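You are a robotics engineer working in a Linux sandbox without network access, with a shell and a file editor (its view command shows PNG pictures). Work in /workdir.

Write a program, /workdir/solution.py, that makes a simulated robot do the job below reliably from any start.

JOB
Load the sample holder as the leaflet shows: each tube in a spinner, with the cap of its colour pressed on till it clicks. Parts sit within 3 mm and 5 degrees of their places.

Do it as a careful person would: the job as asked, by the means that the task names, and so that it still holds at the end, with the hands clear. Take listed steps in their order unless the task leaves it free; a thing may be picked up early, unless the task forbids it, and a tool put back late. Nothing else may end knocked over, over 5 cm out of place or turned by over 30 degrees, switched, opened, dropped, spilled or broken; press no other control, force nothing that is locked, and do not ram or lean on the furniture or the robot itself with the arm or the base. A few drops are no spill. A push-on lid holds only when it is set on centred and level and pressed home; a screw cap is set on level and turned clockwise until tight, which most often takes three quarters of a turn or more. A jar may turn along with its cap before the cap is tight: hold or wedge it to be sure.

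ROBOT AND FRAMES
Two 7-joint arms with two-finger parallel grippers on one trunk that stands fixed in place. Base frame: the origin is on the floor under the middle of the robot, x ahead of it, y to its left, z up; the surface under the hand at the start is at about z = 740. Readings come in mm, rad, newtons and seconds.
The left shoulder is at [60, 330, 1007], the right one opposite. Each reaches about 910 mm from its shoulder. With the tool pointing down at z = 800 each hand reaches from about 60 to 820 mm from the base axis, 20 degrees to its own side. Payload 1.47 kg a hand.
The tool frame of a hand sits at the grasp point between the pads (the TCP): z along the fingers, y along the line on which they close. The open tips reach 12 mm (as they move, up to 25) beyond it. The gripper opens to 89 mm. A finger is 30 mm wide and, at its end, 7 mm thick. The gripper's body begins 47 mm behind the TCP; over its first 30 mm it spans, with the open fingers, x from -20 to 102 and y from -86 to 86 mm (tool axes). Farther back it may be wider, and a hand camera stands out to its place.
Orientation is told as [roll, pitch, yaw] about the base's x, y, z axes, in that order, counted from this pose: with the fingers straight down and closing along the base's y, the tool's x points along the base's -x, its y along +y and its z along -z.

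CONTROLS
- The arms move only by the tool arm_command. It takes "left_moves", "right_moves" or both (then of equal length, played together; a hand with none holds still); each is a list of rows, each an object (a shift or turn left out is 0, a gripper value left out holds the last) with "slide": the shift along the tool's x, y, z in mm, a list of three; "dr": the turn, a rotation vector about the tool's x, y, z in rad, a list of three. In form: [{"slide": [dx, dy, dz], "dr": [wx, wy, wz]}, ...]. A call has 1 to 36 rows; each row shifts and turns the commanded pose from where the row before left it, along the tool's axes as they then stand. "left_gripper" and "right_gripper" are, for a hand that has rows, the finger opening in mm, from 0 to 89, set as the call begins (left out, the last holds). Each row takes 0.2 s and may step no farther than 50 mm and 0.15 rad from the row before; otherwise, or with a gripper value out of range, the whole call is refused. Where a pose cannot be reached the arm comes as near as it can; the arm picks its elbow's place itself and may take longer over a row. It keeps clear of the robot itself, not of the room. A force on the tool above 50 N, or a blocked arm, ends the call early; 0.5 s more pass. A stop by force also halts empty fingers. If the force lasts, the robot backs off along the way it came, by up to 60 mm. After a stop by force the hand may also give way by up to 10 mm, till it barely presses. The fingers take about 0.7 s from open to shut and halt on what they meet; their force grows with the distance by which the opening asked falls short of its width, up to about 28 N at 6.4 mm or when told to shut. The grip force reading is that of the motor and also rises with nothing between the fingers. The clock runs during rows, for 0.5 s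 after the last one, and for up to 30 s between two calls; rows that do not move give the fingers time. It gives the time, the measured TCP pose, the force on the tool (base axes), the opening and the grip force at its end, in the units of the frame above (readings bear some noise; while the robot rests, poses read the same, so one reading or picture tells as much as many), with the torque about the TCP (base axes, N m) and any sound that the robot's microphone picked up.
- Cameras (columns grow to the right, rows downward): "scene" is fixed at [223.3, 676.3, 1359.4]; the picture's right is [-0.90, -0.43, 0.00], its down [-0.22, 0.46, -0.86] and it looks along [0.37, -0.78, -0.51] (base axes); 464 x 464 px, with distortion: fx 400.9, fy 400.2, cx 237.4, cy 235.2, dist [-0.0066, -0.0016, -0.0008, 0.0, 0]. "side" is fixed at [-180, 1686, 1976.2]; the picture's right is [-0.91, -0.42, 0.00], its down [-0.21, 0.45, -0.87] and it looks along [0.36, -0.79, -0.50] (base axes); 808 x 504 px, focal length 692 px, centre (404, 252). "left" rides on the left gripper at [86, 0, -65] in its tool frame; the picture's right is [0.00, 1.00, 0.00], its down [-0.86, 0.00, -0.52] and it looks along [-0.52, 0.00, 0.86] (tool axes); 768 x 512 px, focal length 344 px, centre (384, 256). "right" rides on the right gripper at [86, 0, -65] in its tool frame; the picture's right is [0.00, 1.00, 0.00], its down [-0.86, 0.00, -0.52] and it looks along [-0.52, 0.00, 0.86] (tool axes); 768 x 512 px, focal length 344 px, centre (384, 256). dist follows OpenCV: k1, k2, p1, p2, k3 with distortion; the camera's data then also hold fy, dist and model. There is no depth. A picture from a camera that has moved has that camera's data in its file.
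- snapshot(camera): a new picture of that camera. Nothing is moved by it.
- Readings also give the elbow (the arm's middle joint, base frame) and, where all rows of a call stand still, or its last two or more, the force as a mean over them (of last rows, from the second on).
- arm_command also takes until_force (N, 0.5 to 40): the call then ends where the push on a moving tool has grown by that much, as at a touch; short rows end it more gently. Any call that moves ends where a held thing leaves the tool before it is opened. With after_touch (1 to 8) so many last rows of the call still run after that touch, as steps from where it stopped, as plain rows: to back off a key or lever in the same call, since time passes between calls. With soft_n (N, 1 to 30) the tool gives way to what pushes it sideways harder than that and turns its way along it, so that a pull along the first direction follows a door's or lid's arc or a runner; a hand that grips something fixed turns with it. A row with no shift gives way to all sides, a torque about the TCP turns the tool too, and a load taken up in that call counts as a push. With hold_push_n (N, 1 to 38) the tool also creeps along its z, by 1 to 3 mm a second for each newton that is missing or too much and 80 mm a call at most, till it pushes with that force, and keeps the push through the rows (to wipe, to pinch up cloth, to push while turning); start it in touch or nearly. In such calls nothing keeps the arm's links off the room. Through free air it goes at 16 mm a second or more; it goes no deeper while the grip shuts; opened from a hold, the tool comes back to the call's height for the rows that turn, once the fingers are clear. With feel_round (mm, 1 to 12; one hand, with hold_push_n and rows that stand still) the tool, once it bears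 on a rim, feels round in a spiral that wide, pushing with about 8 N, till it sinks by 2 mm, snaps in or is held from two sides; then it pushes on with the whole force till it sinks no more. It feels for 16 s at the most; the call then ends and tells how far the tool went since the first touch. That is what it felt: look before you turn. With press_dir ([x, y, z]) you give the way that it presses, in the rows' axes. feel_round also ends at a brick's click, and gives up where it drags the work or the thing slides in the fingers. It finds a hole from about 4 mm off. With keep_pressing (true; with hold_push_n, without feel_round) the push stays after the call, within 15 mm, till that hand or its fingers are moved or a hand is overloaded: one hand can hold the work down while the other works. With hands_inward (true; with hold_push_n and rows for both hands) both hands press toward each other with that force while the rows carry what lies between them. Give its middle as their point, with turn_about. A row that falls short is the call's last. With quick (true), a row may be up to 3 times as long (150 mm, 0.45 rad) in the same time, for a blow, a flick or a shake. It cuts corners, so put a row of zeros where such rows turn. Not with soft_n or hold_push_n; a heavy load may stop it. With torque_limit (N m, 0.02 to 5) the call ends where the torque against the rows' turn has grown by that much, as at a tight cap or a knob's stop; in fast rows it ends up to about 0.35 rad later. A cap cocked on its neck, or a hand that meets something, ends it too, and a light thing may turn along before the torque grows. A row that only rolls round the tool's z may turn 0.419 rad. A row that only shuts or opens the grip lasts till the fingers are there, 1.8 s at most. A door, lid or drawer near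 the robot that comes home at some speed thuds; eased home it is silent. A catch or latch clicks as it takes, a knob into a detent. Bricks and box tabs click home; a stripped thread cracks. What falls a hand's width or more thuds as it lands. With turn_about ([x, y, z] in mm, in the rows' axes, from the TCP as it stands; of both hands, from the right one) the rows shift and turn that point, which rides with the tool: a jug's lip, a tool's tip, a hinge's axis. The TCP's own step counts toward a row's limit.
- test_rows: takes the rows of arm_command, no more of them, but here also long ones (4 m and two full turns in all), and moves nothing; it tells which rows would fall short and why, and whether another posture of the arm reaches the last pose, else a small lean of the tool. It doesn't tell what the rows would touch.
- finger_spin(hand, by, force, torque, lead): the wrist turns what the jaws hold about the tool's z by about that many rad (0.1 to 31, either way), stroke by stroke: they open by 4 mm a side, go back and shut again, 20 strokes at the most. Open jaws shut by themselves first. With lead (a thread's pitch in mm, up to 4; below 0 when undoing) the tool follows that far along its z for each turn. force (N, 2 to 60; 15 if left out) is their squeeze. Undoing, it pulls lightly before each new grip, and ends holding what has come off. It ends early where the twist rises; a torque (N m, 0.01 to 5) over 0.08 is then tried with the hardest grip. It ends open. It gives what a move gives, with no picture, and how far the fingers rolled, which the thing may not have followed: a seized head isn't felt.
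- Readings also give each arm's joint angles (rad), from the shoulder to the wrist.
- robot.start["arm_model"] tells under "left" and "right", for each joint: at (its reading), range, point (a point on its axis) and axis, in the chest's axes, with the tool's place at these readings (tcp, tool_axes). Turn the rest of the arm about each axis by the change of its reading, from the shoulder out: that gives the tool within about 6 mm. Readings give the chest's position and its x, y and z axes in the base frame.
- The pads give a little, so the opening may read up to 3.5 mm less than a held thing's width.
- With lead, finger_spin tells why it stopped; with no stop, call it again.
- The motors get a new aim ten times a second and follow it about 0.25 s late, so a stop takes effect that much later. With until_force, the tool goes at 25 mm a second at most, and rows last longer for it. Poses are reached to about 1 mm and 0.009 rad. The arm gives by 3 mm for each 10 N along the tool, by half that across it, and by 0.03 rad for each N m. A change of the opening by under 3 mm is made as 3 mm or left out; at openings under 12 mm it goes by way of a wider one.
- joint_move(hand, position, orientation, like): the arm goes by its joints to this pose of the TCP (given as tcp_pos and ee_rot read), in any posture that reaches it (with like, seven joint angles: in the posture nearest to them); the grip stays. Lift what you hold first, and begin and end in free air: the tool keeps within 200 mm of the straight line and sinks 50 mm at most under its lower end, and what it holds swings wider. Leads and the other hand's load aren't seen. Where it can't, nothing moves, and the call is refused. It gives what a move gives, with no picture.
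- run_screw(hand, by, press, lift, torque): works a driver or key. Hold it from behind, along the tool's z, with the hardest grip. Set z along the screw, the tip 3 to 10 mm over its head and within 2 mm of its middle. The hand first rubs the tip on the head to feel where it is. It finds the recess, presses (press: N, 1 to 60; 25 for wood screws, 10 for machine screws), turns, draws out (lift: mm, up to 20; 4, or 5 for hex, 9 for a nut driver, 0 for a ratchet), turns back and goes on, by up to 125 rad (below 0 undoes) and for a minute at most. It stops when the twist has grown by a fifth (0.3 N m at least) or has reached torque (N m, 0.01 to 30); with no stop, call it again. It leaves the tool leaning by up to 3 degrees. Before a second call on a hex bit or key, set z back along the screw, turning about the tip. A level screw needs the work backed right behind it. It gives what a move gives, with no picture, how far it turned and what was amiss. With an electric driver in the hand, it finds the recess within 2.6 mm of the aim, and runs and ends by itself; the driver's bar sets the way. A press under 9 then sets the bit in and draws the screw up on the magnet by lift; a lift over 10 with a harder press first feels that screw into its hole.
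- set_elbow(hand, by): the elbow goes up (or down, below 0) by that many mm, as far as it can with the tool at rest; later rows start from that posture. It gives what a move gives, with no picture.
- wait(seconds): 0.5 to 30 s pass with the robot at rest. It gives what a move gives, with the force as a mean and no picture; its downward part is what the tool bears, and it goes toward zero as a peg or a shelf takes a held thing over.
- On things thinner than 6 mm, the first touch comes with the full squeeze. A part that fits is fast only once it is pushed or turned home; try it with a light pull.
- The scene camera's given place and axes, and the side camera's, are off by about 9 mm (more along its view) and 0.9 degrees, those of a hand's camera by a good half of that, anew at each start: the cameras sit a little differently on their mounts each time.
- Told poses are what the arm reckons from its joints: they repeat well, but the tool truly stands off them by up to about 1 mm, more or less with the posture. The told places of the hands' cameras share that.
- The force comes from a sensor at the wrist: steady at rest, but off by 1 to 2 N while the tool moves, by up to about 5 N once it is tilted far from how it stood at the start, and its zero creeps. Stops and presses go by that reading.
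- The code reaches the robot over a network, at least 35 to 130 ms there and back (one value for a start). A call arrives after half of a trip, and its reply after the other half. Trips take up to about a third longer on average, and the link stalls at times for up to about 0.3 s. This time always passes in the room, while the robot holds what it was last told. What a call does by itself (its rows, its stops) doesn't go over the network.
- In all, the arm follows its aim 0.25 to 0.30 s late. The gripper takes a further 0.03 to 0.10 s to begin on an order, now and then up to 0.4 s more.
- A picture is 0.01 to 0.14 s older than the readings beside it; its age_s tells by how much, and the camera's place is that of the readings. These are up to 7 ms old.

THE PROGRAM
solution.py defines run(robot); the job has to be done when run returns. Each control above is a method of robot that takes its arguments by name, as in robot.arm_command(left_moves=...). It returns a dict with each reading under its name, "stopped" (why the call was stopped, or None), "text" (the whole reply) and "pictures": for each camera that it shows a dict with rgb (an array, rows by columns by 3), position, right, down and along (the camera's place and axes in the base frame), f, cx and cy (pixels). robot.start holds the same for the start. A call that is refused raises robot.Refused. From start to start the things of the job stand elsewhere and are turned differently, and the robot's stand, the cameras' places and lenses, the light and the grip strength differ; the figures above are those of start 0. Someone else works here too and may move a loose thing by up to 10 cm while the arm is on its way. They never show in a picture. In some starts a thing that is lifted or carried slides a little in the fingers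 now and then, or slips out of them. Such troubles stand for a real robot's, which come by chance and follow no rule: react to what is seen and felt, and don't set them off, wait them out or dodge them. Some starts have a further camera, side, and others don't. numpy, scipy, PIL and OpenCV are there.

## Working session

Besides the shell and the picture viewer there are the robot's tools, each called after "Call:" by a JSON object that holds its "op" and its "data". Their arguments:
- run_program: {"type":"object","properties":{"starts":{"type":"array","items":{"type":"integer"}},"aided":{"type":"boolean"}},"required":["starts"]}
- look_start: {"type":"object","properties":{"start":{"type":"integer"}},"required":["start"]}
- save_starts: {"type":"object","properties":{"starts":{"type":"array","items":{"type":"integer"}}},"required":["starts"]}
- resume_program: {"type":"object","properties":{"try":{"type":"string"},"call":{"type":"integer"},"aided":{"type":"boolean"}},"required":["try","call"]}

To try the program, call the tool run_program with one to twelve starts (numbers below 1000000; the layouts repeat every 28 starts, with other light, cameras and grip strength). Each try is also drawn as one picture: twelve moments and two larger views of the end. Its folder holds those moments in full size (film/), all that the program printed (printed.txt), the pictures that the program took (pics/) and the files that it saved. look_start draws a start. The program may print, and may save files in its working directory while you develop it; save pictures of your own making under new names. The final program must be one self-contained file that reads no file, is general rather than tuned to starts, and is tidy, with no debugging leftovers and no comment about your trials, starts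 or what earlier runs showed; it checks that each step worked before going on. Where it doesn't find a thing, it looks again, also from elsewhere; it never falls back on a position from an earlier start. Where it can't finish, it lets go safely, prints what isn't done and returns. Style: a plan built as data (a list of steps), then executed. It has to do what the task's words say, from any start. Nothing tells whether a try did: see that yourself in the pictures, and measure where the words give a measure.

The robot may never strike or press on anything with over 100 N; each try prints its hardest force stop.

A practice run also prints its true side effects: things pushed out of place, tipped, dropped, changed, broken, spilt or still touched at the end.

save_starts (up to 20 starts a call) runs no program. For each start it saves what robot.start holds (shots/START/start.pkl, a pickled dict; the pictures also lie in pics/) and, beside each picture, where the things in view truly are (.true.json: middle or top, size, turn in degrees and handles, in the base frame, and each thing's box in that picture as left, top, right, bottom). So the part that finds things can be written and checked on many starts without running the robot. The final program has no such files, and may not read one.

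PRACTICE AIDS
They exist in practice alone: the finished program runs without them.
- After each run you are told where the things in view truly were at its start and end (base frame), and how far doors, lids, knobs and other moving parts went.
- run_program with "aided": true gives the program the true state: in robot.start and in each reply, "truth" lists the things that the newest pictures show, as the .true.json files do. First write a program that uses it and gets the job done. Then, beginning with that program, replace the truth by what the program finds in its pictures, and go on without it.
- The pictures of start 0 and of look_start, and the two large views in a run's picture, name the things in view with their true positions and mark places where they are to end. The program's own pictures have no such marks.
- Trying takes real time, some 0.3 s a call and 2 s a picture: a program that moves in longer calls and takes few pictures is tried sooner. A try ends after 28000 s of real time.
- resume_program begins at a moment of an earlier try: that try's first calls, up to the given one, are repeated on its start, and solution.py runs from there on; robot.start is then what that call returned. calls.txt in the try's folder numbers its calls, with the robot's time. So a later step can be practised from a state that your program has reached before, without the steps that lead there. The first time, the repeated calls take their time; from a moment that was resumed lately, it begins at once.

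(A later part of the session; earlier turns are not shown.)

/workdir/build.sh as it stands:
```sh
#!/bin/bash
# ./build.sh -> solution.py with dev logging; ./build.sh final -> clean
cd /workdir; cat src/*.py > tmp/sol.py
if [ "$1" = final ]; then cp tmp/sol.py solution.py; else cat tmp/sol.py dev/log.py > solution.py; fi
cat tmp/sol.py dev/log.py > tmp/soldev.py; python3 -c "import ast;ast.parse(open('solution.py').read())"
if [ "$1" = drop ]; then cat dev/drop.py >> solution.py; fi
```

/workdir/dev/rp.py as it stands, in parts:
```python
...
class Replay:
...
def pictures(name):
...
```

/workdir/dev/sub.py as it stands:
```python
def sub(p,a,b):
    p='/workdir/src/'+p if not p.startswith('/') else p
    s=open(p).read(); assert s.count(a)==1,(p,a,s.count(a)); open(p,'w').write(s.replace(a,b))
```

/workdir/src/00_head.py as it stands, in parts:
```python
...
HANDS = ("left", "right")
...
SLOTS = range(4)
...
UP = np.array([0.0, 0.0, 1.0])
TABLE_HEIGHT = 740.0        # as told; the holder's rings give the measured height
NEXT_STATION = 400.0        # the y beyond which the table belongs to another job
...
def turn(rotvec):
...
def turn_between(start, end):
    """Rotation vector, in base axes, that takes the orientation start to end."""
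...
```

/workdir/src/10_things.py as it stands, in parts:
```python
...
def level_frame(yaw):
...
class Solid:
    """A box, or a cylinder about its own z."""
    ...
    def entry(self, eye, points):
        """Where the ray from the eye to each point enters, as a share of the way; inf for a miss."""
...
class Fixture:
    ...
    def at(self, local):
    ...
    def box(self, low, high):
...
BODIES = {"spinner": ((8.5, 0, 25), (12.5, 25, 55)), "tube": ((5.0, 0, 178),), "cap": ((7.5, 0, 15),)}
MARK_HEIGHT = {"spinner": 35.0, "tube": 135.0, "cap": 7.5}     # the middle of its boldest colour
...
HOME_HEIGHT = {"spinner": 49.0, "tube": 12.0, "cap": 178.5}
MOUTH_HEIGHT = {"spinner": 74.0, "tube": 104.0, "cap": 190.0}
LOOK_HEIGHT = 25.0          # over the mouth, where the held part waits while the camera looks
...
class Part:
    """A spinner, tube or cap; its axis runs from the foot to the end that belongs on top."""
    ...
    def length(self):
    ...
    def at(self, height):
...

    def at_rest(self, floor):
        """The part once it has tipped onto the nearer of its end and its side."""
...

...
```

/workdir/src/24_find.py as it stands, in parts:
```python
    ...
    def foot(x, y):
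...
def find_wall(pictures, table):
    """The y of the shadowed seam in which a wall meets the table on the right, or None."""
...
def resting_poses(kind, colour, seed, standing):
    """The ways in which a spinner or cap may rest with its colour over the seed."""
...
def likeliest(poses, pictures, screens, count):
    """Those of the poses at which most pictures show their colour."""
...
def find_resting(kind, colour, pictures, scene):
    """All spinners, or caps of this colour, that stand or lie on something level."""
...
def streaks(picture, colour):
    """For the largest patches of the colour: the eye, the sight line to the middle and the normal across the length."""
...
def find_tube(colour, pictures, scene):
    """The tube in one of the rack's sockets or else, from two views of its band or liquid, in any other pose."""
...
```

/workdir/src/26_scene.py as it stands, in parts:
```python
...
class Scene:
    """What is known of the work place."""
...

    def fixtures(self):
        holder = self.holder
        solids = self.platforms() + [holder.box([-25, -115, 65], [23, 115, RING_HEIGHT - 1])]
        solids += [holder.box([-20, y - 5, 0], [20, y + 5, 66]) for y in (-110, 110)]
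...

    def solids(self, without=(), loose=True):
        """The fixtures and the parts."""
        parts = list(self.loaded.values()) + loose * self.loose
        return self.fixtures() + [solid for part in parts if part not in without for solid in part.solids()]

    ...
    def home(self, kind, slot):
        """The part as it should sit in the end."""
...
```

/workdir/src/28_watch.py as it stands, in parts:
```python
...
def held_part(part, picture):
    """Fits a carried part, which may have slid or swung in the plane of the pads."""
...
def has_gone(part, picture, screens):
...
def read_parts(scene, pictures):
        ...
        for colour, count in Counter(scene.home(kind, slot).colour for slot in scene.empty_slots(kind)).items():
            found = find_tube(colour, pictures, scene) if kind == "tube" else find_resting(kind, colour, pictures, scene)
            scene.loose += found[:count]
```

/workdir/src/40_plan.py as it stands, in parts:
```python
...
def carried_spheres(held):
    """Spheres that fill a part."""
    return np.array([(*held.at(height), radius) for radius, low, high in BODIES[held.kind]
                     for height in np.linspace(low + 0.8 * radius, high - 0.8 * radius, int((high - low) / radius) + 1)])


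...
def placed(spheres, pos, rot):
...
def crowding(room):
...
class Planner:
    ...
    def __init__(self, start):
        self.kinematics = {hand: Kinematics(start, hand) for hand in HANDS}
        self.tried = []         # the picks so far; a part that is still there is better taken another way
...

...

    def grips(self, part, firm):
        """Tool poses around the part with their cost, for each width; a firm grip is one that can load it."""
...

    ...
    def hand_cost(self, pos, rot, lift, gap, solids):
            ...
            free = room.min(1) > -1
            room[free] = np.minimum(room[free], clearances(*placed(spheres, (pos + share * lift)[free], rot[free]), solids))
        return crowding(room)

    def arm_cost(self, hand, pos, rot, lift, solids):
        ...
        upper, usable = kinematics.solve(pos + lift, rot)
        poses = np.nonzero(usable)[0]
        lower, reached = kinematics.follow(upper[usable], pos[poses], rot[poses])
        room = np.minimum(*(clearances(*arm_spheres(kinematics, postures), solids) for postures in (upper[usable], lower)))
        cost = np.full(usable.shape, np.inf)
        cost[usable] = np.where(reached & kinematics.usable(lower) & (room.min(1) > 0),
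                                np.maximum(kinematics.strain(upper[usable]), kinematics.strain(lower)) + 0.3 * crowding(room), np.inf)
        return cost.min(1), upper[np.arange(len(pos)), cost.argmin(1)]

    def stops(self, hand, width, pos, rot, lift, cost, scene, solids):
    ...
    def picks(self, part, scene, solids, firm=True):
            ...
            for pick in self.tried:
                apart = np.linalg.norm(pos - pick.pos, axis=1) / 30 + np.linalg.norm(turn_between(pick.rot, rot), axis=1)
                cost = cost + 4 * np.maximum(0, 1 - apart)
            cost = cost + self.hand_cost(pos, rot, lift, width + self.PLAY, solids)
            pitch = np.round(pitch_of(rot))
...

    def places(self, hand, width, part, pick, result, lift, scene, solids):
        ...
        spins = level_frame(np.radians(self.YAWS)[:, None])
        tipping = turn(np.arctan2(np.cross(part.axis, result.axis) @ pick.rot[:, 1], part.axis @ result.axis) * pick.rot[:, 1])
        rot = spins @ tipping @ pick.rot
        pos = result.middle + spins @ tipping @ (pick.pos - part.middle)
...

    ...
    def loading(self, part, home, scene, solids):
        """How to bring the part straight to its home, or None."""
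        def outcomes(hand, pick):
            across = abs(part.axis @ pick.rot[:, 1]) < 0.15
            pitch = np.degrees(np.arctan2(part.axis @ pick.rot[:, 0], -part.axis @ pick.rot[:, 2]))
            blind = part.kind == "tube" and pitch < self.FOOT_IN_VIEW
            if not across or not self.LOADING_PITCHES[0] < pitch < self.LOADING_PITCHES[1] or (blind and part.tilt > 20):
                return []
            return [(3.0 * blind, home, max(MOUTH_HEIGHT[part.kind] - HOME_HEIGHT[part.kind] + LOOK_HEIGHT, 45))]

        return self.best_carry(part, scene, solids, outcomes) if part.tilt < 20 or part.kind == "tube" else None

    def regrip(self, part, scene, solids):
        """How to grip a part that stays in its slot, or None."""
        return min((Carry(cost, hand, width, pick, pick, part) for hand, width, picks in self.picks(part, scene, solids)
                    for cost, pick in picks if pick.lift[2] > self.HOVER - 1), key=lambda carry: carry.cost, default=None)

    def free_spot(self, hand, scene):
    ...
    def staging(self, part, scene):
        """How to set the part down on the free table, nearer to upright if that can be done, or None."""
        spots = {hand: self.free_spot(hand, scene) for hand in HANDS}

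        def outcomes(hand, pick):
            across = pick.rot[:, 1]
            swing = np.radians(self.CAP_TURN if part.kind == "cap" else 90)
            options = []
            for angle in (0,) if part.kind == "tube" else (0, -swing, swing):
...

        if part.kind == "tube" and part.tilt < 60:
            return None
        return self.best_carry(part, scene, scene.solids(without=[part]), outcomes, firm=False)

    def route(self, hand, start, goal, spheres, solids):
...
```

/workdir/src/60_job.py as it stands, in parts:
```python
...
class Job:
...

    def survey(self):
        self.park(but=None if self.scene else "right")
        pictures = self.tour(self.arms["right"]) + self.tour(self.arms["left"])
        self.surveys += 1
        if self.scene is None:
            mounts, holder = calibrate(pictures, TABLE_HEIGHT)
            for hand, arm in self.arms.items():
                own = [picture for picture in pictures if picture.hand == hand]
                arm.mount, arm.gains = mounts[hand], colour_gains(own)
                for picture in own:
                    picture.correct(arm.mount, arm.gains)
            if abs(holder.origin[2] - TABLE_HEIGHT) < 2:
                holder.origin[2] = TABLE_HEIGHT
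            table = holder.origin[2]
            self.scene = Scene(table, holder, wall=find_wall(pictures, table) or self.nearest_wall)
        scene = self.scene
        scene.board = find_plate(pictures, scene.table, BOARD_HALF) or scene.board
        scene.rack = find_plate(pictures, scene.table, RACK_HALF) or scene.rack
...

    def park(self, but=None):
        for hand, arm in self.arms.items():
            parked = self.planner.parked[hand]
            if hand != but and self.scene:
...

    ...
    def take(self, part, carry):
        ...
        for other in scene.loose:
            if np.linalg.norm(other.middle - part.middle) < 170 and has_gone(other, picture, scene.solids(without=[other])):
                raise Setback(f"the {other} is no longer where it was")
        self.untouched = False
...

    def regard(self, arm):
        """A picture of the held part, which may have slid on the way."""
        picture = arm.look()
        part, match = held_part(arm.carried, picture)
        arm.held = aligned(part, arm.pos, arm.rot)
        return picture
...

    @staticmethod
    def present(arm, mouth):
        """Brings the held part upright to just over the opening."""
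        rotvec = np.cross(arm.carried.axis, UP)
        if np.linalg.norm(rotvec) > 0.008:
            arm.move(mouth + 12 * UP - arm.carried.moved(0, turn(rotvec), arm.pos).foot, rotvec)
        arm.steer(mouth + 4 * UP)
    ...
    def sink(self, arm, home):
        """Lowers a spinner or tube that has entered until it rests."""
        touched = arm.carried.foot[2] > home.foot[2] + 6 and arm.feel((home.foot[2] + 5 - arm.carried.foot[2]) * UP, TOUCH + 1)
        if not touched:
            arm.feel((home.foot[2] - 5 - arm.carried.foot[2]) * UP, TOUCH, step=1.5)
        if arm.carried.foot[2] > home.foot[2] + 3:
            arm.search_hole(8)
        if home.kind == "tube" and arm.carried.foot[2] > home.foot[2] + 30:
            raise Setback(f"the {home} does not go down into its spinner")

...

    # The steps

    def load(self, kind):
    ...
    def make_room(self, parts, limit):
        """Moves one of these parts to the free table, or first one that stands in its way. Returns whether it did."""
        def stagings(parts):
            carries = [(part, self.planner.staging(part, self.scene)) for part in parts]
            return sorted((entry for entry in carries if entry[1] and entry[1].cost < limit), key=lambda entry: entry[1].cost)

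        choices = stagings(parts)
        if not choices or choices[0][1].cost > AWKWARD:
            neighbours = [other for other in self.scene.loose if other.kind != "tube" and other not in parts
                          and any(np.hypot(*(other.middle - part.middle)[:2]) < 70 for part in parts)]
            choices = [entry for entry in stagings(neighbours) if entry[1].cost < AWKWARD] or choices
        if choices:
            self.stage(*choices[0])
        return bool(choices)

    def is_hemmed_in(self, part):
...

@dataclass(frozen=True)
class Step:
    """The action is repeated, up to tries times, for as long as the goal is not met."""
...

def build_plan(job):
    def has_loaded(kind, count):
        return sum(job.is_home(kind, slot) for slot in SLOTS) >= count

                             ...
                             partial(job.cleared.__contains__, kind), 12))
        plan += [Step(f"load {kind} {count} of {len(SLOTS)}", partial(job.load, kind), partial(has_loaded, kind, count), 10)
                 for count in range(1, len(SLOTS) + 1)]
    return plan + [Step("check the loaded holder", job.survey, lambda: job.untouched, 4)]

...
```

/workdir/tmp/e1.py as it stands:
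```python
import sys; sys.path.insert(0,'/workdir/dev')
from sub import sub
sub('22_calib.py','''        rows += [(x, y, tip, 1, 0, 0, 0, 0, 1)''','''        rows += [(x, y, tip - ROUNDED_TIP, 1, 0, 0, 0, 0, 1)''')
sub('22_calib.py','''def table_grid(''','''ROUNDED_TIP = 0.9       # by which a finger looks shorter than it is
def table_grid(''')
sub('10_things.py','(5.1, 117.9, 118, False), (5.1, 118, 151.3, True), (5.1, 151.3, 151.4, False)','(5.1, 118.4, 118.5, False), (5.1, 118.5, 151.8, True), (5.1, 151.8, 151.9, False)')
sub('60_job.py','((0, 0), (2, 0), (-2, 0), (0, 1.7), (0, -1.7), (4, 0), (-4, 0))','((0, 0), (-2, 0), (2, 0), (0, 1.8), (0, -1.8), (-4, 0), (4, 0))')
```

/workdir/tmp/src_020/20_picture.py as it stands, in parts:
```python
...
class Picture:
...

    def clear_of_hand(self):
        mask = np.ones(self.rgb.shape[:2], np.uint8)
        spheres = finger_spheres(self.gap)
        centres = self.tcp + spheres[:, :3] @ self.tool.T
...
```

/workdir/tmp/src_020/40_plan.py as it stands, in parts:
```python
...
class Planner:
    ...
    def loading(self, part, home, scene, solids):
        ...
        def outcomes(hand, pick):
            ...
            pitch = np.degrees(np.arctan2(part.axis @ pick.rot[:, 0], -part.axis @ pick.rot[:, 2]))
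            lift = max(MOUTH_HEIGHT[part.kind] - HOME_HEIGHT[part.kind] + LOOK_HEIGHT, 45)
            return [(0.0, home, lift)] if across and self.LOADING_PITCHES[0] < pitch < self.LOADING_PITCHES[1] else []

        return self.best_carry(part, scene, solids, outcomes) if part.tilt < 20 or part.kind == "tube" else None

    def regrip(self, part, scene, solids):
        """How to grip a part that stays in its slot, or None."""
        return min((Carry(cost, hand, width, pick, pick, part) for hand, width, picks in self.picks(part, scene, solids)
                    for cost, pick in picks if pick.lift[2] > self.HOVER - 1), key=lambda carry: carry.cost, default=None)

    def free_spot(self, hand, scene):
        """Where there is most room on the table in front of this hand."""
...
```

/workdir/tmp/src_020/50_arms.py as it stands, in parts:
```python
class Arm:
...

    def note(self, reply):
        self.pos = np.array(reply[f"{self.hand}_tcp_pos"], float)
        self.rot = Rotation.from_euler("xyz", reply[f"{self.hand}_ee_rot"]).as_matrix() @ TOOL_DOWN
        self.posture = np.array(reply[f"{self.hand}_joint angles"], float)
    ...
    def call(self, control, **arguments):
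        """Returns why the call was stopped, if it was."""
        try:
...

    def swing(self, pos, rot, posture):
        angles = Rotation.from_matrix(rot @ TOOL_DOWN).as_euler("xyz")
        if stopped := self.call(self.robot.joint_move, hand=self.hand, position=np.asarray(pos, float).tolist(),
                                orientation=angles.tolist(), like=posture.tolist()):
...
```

```bash
cd /workdir && cat > dev/lint.py <<'E'
import ast,collections,re
s=open('/workdir/tmp/sol.py').read(); t=ast.parse(s)
use=collections.Counter()
for n in ast.walk(t):
    if isinstance(n,ast.Name) and isinstance(n.ctx,ast.Load): use[n.id]+=1
    if isinstance(n,ast.Attribute) and isinstance(n.ctx,ast.Load): use[n.attr]+=1
for n in ast.walk(t):
    names=[]
    if isinstance(n,(ast.FunctionDef,ast.ClassDef)): names=[n.name]
    elif isinstance(n,(ast.Import,ast.ImportFrom)): names=[a.asname or a.name for a in n.names]
    elif isinstance(n,ast.Attribute) and isinstance(n.ctx,ast.Store): names=[n.attr]
    elif isinstance(n,ast.Name) and isinstance(n.ctx,ast.Store): names=[n.id]
    for x in names:
        if not use[x] and not x.startswith('_'): print('unused',x,n.lineno)
    if isinstance(n,ast.FunctionDef):
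        loads={m.id for m in ast.walk(n) if isinstance(m,ast.Name) and isinstance(m.ctx,ast.Load)}
        for x in {m.id for m in ast.walk(n) if isinstance(m,ast.Name) and isinstance(m.ctx,ast.Store)}|{a.arg for a in n.args.args}:
            if x not in loads and x not in('_','self'): print('unused local',n.name,x)
print('nodoc',[n.name for n in ast.walk(t) if isinstance(n,(ast.FunctionDef,ast.ClassDef)) and not ast.get_docstring(n) and n.end_lineno-n.lineno>5])
for i,l in enumerate(s.splitlines(),1):
    if len(l)>120: print('long',i,l.strip()[:60])
L=s.splitlines()
for n in t.body:
    if isinstance(n,(ast.FunctionDef,ast.ClassDef)):
        k=min([n.lineno]+[d.lineno for d in n.decorator_list])-1
        if L[k-1].strip() and not L[k-1].startswith('#') or L[k-2].strip() and not L[k-2].startswith('#') and not L[k-1].startswith('#'): print('blank lines',n.name)
        if n.end_lineno+1<len(L) and (L[n.end_lineno].strip() or L[n.end_lineno+1].strip()): print('blank after',n.name)
E
python3 dev/lint.py; cat src/24_find.py | sed -n '60,200p'
```

```text
unused run 1754
unused local regard match
unused local outcomes hand
nodoc ['build_plan', 'run', '__init__', 'clear_of_hand', 'fixtures', '__init__', '__init__', '__init__', 'note', '__init__', 'survey', 'park', 'outcomes', 'outcomes']
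long 627 axes = level_frame(np.radians(np.arange(0, 360, 15) if kind 
long 670 guesses += likeliest(resting_poses(kind, colour, seed, stand
long 702 fits += [fit_part(guess, pictures, [6, 6, 6, 4, 4, 4], scree
long 841 found = find_tube(colour, pictures, scene) if kind == "tube"
long 934 for height in np.linspace(low + 0.8 * radius, high - 0.8 * r
long 1035 return [room.box([150, -2000, -500], [2000, 2000, 0]), room.
long 1037 room.box([800, NEXT_STATION, 0], [2000, 2000, 300]), Solid(w
long 1079 room[free] = np.minimum(room[free], clearances(*placed(spher
long 1088 room = np.minimum(*(clearances(*arm_spheres(kinematics, post
long 1091 np.maximum(kinematics.strain(upper[usable]), kinematics.stra
long 1118 apart = np.linalg.norm(pos - pick.pos, axis=1) / 30 + np.lin
long 1132 tipping = turn(np.arctan2(np.cross(part.axis, result.axis) @
long 1179 if not across or not self.LOADING_PITCHES[0] < pitch < self.
long 1188 for cost, pick in picks if pick.lift[2] > self.HOVER - 1), k
long 1482 if np.linalg.norm(other.middle - part.middle) < 170 and has_
long 1576 touched = arm.carried.foot[2] > home.foot[2] + 6 and arm.fee
long 1667 return sorted((entry for entry in carries if entry[1] and en
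long 1737 plan += [Step(f"load {kind} {count} of {len(SLOTS)}", partia
blank after Planner
blank lines Arm
        return np.clip(x / 2, -1, 1) * (np.abs(x) < 8) * (beyond < 0) - ends

    return match_outline(pictures, table, 1.0, foot, np.arange(-45, 46, 3))


def read_leaflet(pictures, leaflet):
    """The colours for slots 1 to 4: the row of dots on the dark holder that is drawn from above."""
    across, up = np.meshgrid(np.arange(LEAFLET_WIDTH / 2, -LEAFLET_WIDTH / 2, -1), np.arange(LEAFLET_LENGTH))
    sheet = leaflet.at(np.stack([up * np.sin(LEAFLET_LEAN), across, up * np.cos(LEAFLET_LEAN)], -1))
    rim = (abs(np.hypot(*np.mgrid[-14:15, -14:15]) - 11) < 2).astype(float)
    readings = []
    for picture in pictures:
        dark = picture.sees(sheet) & (picture.sample("light", sheet) < 0.8 * np.median(picture.layer("light")))
        framed = cv2.filter2D(dark.astype(float), -1, rim / rim.sum()) > 0.8
        dots = [cv2.GaussianBlur(picture.sample("is " + colour, sheet), (0, 0), 2) * framed for colour in COLOURS]
        rows, columns = np.transpose([np.unravel_index(dot.argmax(), dot.shape) for dot in dots])
        gaps = np.diff(np.sort(columns))
        if min(dot.max() for dot in dots) > 0.2 and np.ptp(rows) < 8 and np.ptp(gaps) < 6 and gaps.min() > 12:
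            readings.append(tuple(COLOURS[i] for i in np.argsort(columns)))
    return max(readings, key=readings.count, default=None)


def find_wall(pictures, table):
    """The y of the shadowed seam in which a wall meets the table on the right, or None."""
    grid = table_grid(table, 2, (380, -760), (760, -400))
    profile = gaussian_filter1d(np.median(light_map(pictures, grid), axis=0), 1.5)
    depth = np.minimum(profile[:-30], profile[30:]) - profile[15:-15]
    return grid[0, 15 + depth.argmax(), 1] if depth.max() > 0.04 else None


def end_shades(cap, pictures, screens):
    """How strong the colour is in the middle of the foot end and of the top end, against the cap's rim."""
    shades = []
    for end, outward in ((cap.foot, -cap.axis), (cap.at(cap.length), cap.axis)):
        ratios, weights = [], []
        for picture in pictures:
            facing = unit(picture.eye - end) @ outward
            if facing > 0.4 and picture.sees((end + 0.5 * outward)[None], screens)[0]:
                border, normals = cap.outline(picture.eye)
                rim = max(np.percentile(picture.sample(cap.colour, border - 1.8 * normals), 75), 1)
                ratios.append(np.clip(picture.sample(cap.colour, end[None])[0] / rim, 0, 1.4))
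                weights.append(rim * (facing / np.linalg.norm(picture.eye - end)) ** 2)
        shades.append(np.average(ratios, weights=weights) if ratios else UNSEEN_SHADE)
    return shades


def right_way_up(cap, pictures, screens):
    """The cap with its foot at the end that looks darker, which is the open one."""
    foot, top = end_shades(cap, pictures, screens)
    return cap if top >= foot else replace(cap, foot=cap.at(cap.length), axis=-cap.axis)


def resting_poses(kind, colour, seed, standing):
    """The ways in which a spinner or cap may rest with its colour over the seed."""
    upright = Part(kind, colour, seed, UP)
    if standing:
        return [upright]
    axes = level_frame(np.radians(np.arange(0, 360, 15) if kind == "spinner" else np.arange(0, 180, 30))[:, None])[..., 0]
    poses = [Part(kind, colour, seed + upright.radius * UP - MARK_HEIGHT[kind] * axis, axis) for axis in axes]
    return poses + [Part(kind, colour, upright.at(upright.length), -UP)] * (kind == "spinner")


def likeliest(poses, pictures, screens, count):
    """Those of the poses at which most pictures show their colour."""
    if not poses:
        return []
    votes, views = colour_votes(poses[0].colour, np.array([pose.core() for pose in poses]), pictures, screens)
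    shares = (votes / np.maximum(views, 1)).mean(1) if len(poses) > 1 else votes.sum(1) / (views.sum(1) + 1)
    return [poses[index] for index in np.argsort(-shares)[:count] if shares[index] > 0.45]


def settle(part, pictures, screens, reach=5.0):
    """Fits a part that rests on something, so that its height and lean are nearly known."""
    lying = abs(part.axis[2]) < 0.7
    lean = 0.6 if part.kind == "tube" and not lying else 1.0
    return fit_part(part, pictures, [6, 6, 0.25, lean, lean, 20 if lying else 1], screens, reach=reach)


def distinct(fits, pictures, screens, least=0.17):
    """The fitted parts that the pictures bear out and that do not overlap a better one, best first."""
    scored = [(match * colour_share(part, pictures, screens), part) for part, match in fits]
    parts = []
    for score, part in sorted(scored, key=lambda entry: -entry[0]):
        if score > least and all(solid.distance(part.core()).min() > 0 for other in parts for solid in other.solids()):
            parts.append(part)
    return parts


def find_resting(kind, colour, pictures, scene):
    """All spinners, or caps of this colour, that stand or lie on something level."""
    screens, guesses = scene.solids(), []
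    for floor, standing in itertools.product(scene.floors(), (True, False)):
        grid = floor + (MARK_HEIGHT[kind] if standing else BODIES[kind][-1][0]) * UP
        likely = colour_votes(colour, grid, pictures)[0] > 1.5
        votes, views = colour_votes(colour, grid[likely], pictures, screens)
        hull = np.zeros(likely.shape)
        hull[likely] = (votes > 1.5) & (votes > 0.6 * views)
        hull = cv2.GaussianBlur(hull, (0, 0), 3.5 if kind == "spinner" else 2.5)
        peaks = (hull == cv2.dilate(hull, np.ones((7, 7)))) & (hull > 0.3)
        for seed in floor[peaks][np.argsort(-hull[peaks])[:10]]:
            guesses += likeliest(resting_poses(kind, colour, seed, standing), pictures, screens, 6 if kind == "cap" else 3)
    parts = distinct([settle(guess, pictures, screens) for guess in guesses], pictures, screens)
    return [right_way_up(part, pictures, screens) for part in parts] if kind == "cap" else parts


def streaks(picture, colour):
    """For the largest patches of the colour: the eye, the sight line to the middle and the normal across the length."""
    _, labels, stats, _ = cv2.connectedComponentsWithStats(picture.layer("is " + colour).astype(np.uint8))
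    areas = stats[1:, cv2.CC_STAT_AREA]
    for label in 1 + np.argsort(-areas)[:min(8, (areas > 25).sum())]:
        pixels = np.argwhere(labels == label)[:, ::-1] - picture.centre
        sights = unit(np.column_stack([pixels, np.full(len(pixels), picture.focal)])) @ picture.axes.T
        yield picture.eye, unit(sights.mean(0)), np.linalg.eigh(sights.T @ sights)[1][:, 0]


def find_tube(colour, pictures, scene):
    """The tube in one of the rack's sockets or else, from two views of its band or liquid, in any other pose."""
    screens = scene.solids()
    sockets = scene.rack.at([(0, y, PLATE_HEIGHT) for y in ROW]) if scene.rack else []
    fits = [settle(Part("tube", colour, socket, UP), pictures, screens) for socket in sockets]
    if racked := distinct(fits, pictures, screens, 0.3):
        return racked
    poses = []
    patches = [patch for picture in pictures for patch in streaks(picture, colour)]
    for (eye, sight, normal), (other_eye, other_sight, other_normal) in itertools.combinations(patches, 2):
        sights, axis = np.column_stack([sight, -other_sight]), np.cross(normal, other_normal)
        depths = np.linalg.lstsq(sights, other_eye - eye, rcond=None)[0]
        point, miss = eye + depths[0] * sight, np.linalg.norm(eye + sights @ depths - other_eye)
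        if (depths.min() > 80 and miss < 6 and np.linalg.norm(axis) > 0.3 and point[1] < NEXT_STATION - 30
                and scene.sheet().distance(point) > 12):
            poses += [Part("tube", colour, point - mark * way, way)
                      for way in unit([axis, -axis]) for mark in (LIQUID_MIDDLE, MARK_HEIGHT["tube"])]
    fits += [fit_part(guess, pictures, [6, 6, 6, 4, 4, 4], screens) for guess in likeliest(poses, pictures, screens, 16)]
    return distinct(fits, pictures, screens)
```

```bash
cd /workdir && cat > /tmp/e.py <<'E'
import sys; sys.path.insert(0,'/workdir/dev')
from sub import sub
def head(f,title):
    p='/workdir/src/'+f; s=open(p).read().strip('\n')
    open(p,'w').write((f'# {title}\n\n' if title else '')+s+'\n'+('' if f=='60_job.py' else '\n\n'))
# ---- find
s=open('/workdir/src/24_find.py').read()
a=s.index('def resting_poses'); b=s.index('def likeliest')
s=s[:a]+'''def toppled(upright):
    """The ways in which a spinner or cap may have fallen over with its colour at the same place."""
    headings = np.radians(np.arange(0, 360, 15) if upright.kind == "spinner" else np.arange(0, 180, 30))
    mark = upright.at(upright.radius)
    poses = [replace(upright, foot=mark - MARK_HEIGHT[upright.kind] * axis, axis=axis)
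             for axis in level_frame(headings[:, None])[..., 0]]
    return poses + [upright.flipped()] if upright.kind == "spinner" else poses


'''+s[b:]
open('/workdir/src/24_find.py','w').write(s)
sub('24_find.py',"(votes / np.maximum(views, 1)).mean(1) if len(poses) > 1 else votes.sum(1) / (views.sum(1) + 1)","(votes / np.maximum(views, 1)).mean(1)")
sub('24_find.py','''            guesses += likeliest(resting_poses(kind, colour, seed, standing), pictures, screens, 6 if kind == "cap" else 3)
''','''            upright = Part(kind, colour, seed, UP)
            if not standing:
                guesses += likeliest(toppled(upright), pictures, screens, 6 if kind == "cap" else 3)
            elif colour_share(upright, pictures, screens) > 0.45:
                guesses.append(upright)
''')
sub('24_find.py','replace(cap, foot=cap.at(cap.length), axis=-cap.axis)','cap.flipped()')
sub('24_find.py','''    fits += [fit_part(guess, pictures, [6, 6, 6, 4, 4, 4], screens) for guess in likeliest(poses, pictures, screens, 16)]
''','''    guesses = likeliest(poses, pictures, screens, 16)
    fits += [fit_part(guess, pictures, [6, 6, 6, 4, 4, 4], screens) for guess in guesses]
''')
sub('24_find.py','''def streaks(picture, colour):
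    """For the largest patches of the colour: the eye, the sight line to the middle and the normal across the length."""''','''def streaks(picture, colour):
    """For each large patch of the colour: the eye, the sight line to its middle, and the normal across it."""''')
sub('10_things.py','''    def at_rest(self''','''    def flipped(self):
        return replace(self, foot=self.at(self.length), axis=-self.axis)

    def at_rest(self''')
sub('28_watch.py','''            found = find_tube(colour, pictures, scene) if kind == "tube" else find_resting(kind, colour, pictures, scene)
            scene.loose += found[:count]
''','''            find = find_tube if kind == "tube" else partial(find_resting, kind)
            scene.loose += find(colour, pictures, scene)[:count]
''')
sub('20_picture.py','''    def clear_of_hand(self):
''','''    def clear_of_hand(self):
        """One for each pixel that the fingers do not cover."""
''')
sub('26_scene.py','''    def fixtures(self):
''','''    def fixtures(self):
        """The holder, the plates with their sockets and pegs, and the leaflet."""
''')
sub('26_scene.py','''    def solids(self, without=(), loose=True):''','''    def solids(self, without=()):''')
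sub('26_scene.py','loose * self.loose','self.loose')
# ---- plan
sub('40_plan.py','''    return np.array([(*held.at(height), radius) for radius, low, high in BODIES[held.kind]
                     for height in np.linspace(low + 0.8 * radius, high - 0.8 * radius, int((high - low) / radius) + 1)])
''','''    rows = []
    for radius, low, high in BODIES[held.kind]:
        heights = np.linspace(low + 0.8 * radius, high - 0.8 * radius, int((high - low) / radius) + 1)
        rows += [(*held.at(height), radius) for height in heights]
    return np.array(rows)
''')
s=open('/workdir/src/40_plan.py').read()
a=s.index('        return [room.box([150'); b=s.index('    def grips')
s=s[:a]+'''        return [room.box([150, -2000, -500], [2000, 2000, 0]),
                room.box([-900, scene.wall - 500, -900], [2000, scene.wall, 2000]),
                room.box([-300, -170, -900], [130, 170, 2000]),
                room.box([450, NEXT_STATION, 0], [2000, 2000, 130]),
                room.box([800, NEXT_STATION, 0], [2000, 2000, 300]),
                Solid(waiting.pos + 100 * UP, np.eye(3), np.full(3, 130.0), True),
                *(Solid(centre, np.eye(3), np.full(3, size + 20), True) for centre, size in zip(centres[0], radii))]

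'''+s[b:]
open('/workdir/src/40_plan.py','w').write(s)
sub('40_plan.py','''            room[free] = np.minimum(room[free], clearances(*placed(spheres, (pos + share * lift)[free], rot[free]), solids))
''','''            raised = placed(spheres, (pos + share * lift)[free], rot[free])
            room[free] = np.minimum(room[free], clearances(*raised, solids))
''')
sub('40_plan.py','''        poses = np.nonzero(usable)[0]
        lower, reached = kinematics.follow(upper[usable], pos[poses], rot[poses])
        room = np.minimum(*(clearances(*arm_spheres(kinematics, postures), solids) for postures in (upper[usable], lower)))
        cost = np.full(usable.shape, np.inf)
        cost[usable] = np.where(reached & kinematics.usable(lower) & (room.min(1) > 0),
                                np.maximum(kinematics.strain(upper[usable]), kinematics.strain(lower)) + 0.3 * crowding(room), np.inf)
''','''        poses = np.nonzero(usable)[0]
        lower, reached = kinematics.follow(upper[usable], pos[poses], rot[poses])
        ends = (upper[usable], lower)
        room = np.minimum(*(clearances(*arm_spheres(kinematics, postures), solids) for postures in ends))
        effort = np.maximum(*map(kinematics.strain, ends)) + 0.3 * crowding(room)
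        cost = np.full(usable.shape, np.inf)
        cost[usable] = np.where(reached & kinematics.usable(lower) & (room.min(1) > 0), effort, np.inf)
''')
sub('40_plan.py','''                apart = np.linalg.norm(pos - pick.pos, axis=1) / 30 + np.linalg.norm(turn_between(pick.rot, rot), axis=1)
                cost = cost + 4 * np.maximum(0, 1 - apart)
''','''                turned = np.linalg.norm(turn_between(pick.rot, rot), axis=1)
                cost = cost + 4 * np.maximum(0, 1 - turned - np.linalg.norm(pos - pick.pos, axis=1) / 30)
''')
sub('40_plan.py','''        tipping = turn(np.arctan2(np.cross(part.axis, result.axis) @ pick.rot[:, 1], part.axis @ result.axis) * pick.rot[:, 1])
''','''        across = pick.rot[:, 1]
        tipping = turn(np.arctan2(np.cross(part.axis, result.axis) @ across, part.axis @ result.axis) * across)
''')
sub('40_plan.py','''        def outcomes(hand, pick):
            across = abs(part.axis @ pick.rot[:, 1]) < 0.15
            pitch = np.degrees(np.arctan2(part.axis @ pick.rot[:, 0], -part.axis @ pick.rot[:, 2]))
            blind = part.kind == "tube" and pitch < self.FOOT_IN_VIEW
            if not across or not self.LOADING_PITCHES[0] < pitch < self.LOADING_PITCHES[1] or (blind and part.tilt > 20):
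                return []
            return [(3.0 * blind, home, max(MOUTH_HEIGHT[part.kind] - HOME_HEIGHT[part.kind] + LOOK_HEIGHT, 45))]

''','''        lift = max(MOUTH_HEIGHT[part.kind] - HOME_HEIGHT[part.kind] + LOOK_HEIGHT, 45)
        lowest, highest = self.LOADING_PITCHES

        def outcomes(_hand, pick):
            ahead, across, along = part.axis @ pick.rot
            pitch = np.degrees(np.arctan2(ahead, -along))
            blind = part.kind == "tube" and pitch < self.FOOT_IN_VIEW
            suits = abs(across) < 0.15 and lowest < pitch < highest and not (blind and part.tilt > 20)
            return [(3.0 * blind, home, lift)] if suits else []

''')
sub('40_plan.py','''        return min((Carry(cost, hand, width, pick, pick, part) for hand, width, picks in self.picks(part, scene, solids)
                    for cost, pick in picks if pick.lift[2] > self.HOVER - 1), key=lambda carry: carry.cost, default=None)
''','''        carries = [Carry(cost, hand, width, pick, pick, part) for hand, width, picks in self.picks(part, scene, solids)
                   for cost, pick in picks if pick.lift[2] > self.HOVER - 1]
        return min(carries, key=lambda carry: carry.cost, default=None)
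''')
sub('40_plan.py','''        spots = {hand: self.free_spot(hand, scene) for hand in HANDS}
''','''        if part.kind == "tube" and part.tilt < 60:
            return None
        spots = {hand: self.free_spot(hand, scene) for hand in HANDS}
''')
sub('40_plan.py','''        if part.kind == "tube" and part.tilt < 60:
            return None
        return self.best_carry''','''        return self.best_carry''')
# ---- arms
sub('50_arms.py','''    def note(self, reply):
''','''    def note(self, reply):
        """Takes this arm's readings from a reply."""
''')
sub('50_arms.py','''        """Returns why the call was stopped, if it was."""''','''        """Runs a control and notices a lost part. Returns why the call was stopped, if it was."""''')
sub('50_arms.py','''    def swing(self, pos, rot, posture):
''','''    def swing(self, pos, rot, posture):
        """A move by the joints to the pose, in the given posture."""
''')
# ---- job
sub('60_job.py','''    def survey(self):
''','''    def survey(self):
        """Looks over the table with both hands and builds the scene anew from the pictures."""
''')
sub('60_job.py','''        if self.scene is None:
            mounts, holder = calibrate(pictures, TABLE_HEIGHT)
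            for hand, arm in self.arms.items():
                own = [picture for picture in pictures if picture.hand == hand]
                arm.mount, arm.gains = mounts[hand], colour_gains(own)
                for picture in own:
                    picture.correct(arm.mount, arm.gains)
            if abs(holder.origin[2] - TABLE_HEIGHT) < 2:
                holder.origin[2] = TABLE_HEIGHT
            table = holder.origin[2]
            self.scene = Scene(table, holder, wall=find_wall(pictures, table) or self.nearest_wall)
        scene = self.scene
''','''        scene = self.scene = self.scene or self.first_scene(pictures)
''')
sub('60_job.py','''    def survey(self):
''','''    def first_scene(self, pictures):
        """Calibrates both cameras and finds what does not move: the table, the holder and the wall."""
        mounts, holder = calibrate(pictures, TABLE_HEIGHT)
        for hand, arm in self.arms.items():
            own = [picture for picture in pictures if picture.hand == hand]
            arm.mount, arm.gains = mounts[hand], colour_gains(own)
            for picture in own:
                picture.correct(arm.mount, arm.gains)
        if abs(holder.origin[2] - TABLE_HEIGHT) < 2:
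            holder.origin[2] = TABLE_HEIGHT
        table = holder.origin[2]
        return Scene(table, holder, wall=find_wall(pictures, table) or self.nearest_wall)

    def survey(self):
''')
sub('60_job.py','''    def park(self, but=None):
''','''    def park(self, but=None):
        """Draws the hands back to where they are out of each other's way."""
''')
sub('60_job.py','''            if np.linalg.norm(other.middle - part.middle) < 170 and has_gone(other, picture, scene.solids(without=[other])):
''','''            is_near = np.linalg.norm(other.middle - part.middle) < 170
            if is_near and has_gone(other, picture, scene.solids(without=[other])):
''')
sub('60_job.py','''    def regard(self, arm):
        """A picture of the held part, which may have slid on the way."""
        picture = arm.look()
        part, match = held_part(arm.carried, picture)
''','''    @staticmethod
    def regard(arm):
        """Looks at the held part, which may have slid on the way. Returns the picture."""
        picture = arm.look()
        part, _ = held_part(arm.carried, picture)
''')
sub('60_job.py','''        touched = arm.carried.foot[2] > home.foot[2] + 6 and arm.feel((home.foot[2] + 5 - arm.carried.foot[2]) * UP, TOUCH + 1)
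        if not touched:
            arm.feel((home.foot[2] - 5 - arm.carried.foot[2]) * UP, TOUCH, step=1.5)
        if arm.carried.foot[2] > home.foot[2] + 3:
            arm.search_hole(8)
        if home.kind == "tube" and arm.carried.foot[2] > home.foot[2] + 30:
''','''        def height():
            return arm.carried.foot[2] - home.foot[2]

        touched = height() > 6 and arm.feel((5 - height()) * UP, TOUCH + 1)
        if not touched:
            arm.feel((-5 - height()) * UP, TOUCH, step=1.5)
        if height() > 3:
            arm.search_hole(8)
        if home.kind == "tube" and height() > 30:
''')
sub('60_job.py','''        def stagings(parts):
            carries = [(part, self.planner.staging(part, self.scene)) for part in parts]
            return sorted((entry for entry in carries if entry[1] and entry[1].cost < limit), key=lambda entry: entry[1].cost)

        choices = stagings(parts)
        if not choices or choices[0][1].cost > AWKWARD:
            neighbours = [other for other in self.scene.loose if other.kind != "tube" and other not in parts
                          and any(np.hypot(*(other.middle - part.middle)[:2]) < 70 for part in parts)]
            choices = [entry for entry in stagings(neighbours) if entry[1].cost < AWKWARD] or choices
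        if choices:
            self.stage(*choices[0])
        return bool(choices)
''','''        def easiest(candidates, most):
            carries = [(part, self.planner.staging(part, self.scene)) for part in candidates]
            return min(((part, carry) for part, carry in carries if carry and carry.cost < most),
                       key=lambda entry: entry[1].cost, default=None)

        choice = easiest(parts, limit)
        if not choice or choice[1].cost > AWKWARD:
            neighbours = [other for other in self.scene.loose if other.kind != "tube" and other not in parts
                          and any(np.hypot(*(other.middle - part.middle)[:2]) < 70 for part in parts)]
            choice = easiest(neighbours, AWKWARD) or choice
        if choice:
            self.stage(*choice)
        return bool(choice)
''')
sub('60_job.py','''        plan += [Step(f"load {kind} {count} of {len(SLOTS)}", partial(job.load, kind), partial(has_loaded, kind, count), 10)
                 for count in range(1, len(SLOTS) + 1)]
''','''        for count in range(1, len(SLOTS) + 1):
            plan.append(Step(f"load {kind} {count} of {len(SLOTS)}", partial(job.load, kind),
                             partial(has_loaded, kind, count), 10))
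''')
sub('60_job.py','''def build_plan(job):
''','''def build_plan(job):
    """The steps in their order. The first two are taken up again after any setback."""
''')
sub('60_job.py','''@dataclass(frozen=True)
class Step:''','''# The plan

@dataclass(frozen=True)
class Step:''')
sub('60_job.py','    # The steps\n','    # The actions and goals of the steps\n')
head('00_head.py',''); head('10_things.py','The things, and the shape of the hand'); head('20_picture.py','Pictures, and fitting parts to them')
head('22_calib.py','Calibrating the hand cameras'); head('24_find.py','Finding the things on the table'); head('26_scene.py','The scene')
head('28_watch.py','Watching parts in the hand and in the holder'); head('30_kin.py','Kinematics'); head('40_plan.py','Choosing grips and paths')
head('50_arms.py','Moving an arm'); head('60_job.py','The job')
E
python3 /tmp/e.py; ./build.sh; python3 dev/lint.py; grep -n "loose=" src/*.py; grep -c == tmp/dry1.txt
```

```text
unused run 1813
unused local outcomes _hand
nodoc ['run', '__init__', '__init__', '__init__', '__init__', '__init__', 'outcomes']
49
```

```bash
cd /workdir/dev && cat > v12.py <<'E'
from rp import *
for name in sys.argv[1:]:
    S._OUT.clear()
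    try: S.run(Replay(name))
    except End: pass
    print(name,*[l[:150] for l in S._OUT[-3:]],sep='\n')
E
OMP_NUM_THREADS=1 timeout 550 python3 v12.py 019_start54 020_start77
```

```text
DIVERGED 159 arm_command snapshot
calls 158 cpu 37
019_start54
 148   aim 1 [-0.42 -0.52  0.01]
 152   feel 78 4.0N True foot z -0.1 F [ 0.3 -0.3  1.1] gap 10.1
 153   feel 5 4.0N False foot z -0.1 F [ 0.  -0.2  0.6] gap 10.1
DIVERGED 69 arm_command joint_move
calls 68 cpu 35
020_start77
  62   settle [-0.17  0.32  0.02] m0.97 err [-0.1 -0.9  1.3] tt 180
  64   feel 59 4.0N False pos [ 623.  -225.1  775.2] F [-0.1  0.2  0.7] gap 23.1
  66   grip [-1.06 -0.53 -0.02] t179.6 m0.91 err [-0.2 -0.4  0.3] tt 180
```

```bash
cd /workdir; cat /tmp/bash_jobs.1000/d34559b4a9ac/stdout; grep -c MOVED tmp/dry1.txt; grep -E "^==" tmp/dry1.txt | grep -v "done: the"; grep -vE "^==|stage|MOVED|   load (red|yel|blu|gre|spi)" tmp/dry1.txt | sort | uniq -c | head
```

```text
83
== 13 seed 3 18s not done: load spinner 4 of 4; bring out
   MOVED spinner [ 833. -375.]
   load spinner 4 of 4: no spinner that the hands can reach is in view
   load spinner 4 of 4: no spinner that the hands can reach is in view
   load spinner 4 of 4: no spinner that the hands can reach is in view
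   load spinner 4 of 4: no spinner that the hands can reach is in view
   load spinner 4 of 4: no spinner that the hands can reach is in view
   load spinner 4 of 4: no spinner that the hands can reach is in view
   load spinner 4 of 4: no spinner that the hands can reach is in view
   load spinner 4 of 4: no spinner that the hands can reach is in view
61
== 13 seed 3 18s not done: load spinner 4 of 4; bring out
```

```bash
cd /workdir; ./build.sh; free -m | head -2
```

```text
               total        used        free      shared  buff/cache   available
Mem:            3984         357        3264          13         601        3626
```

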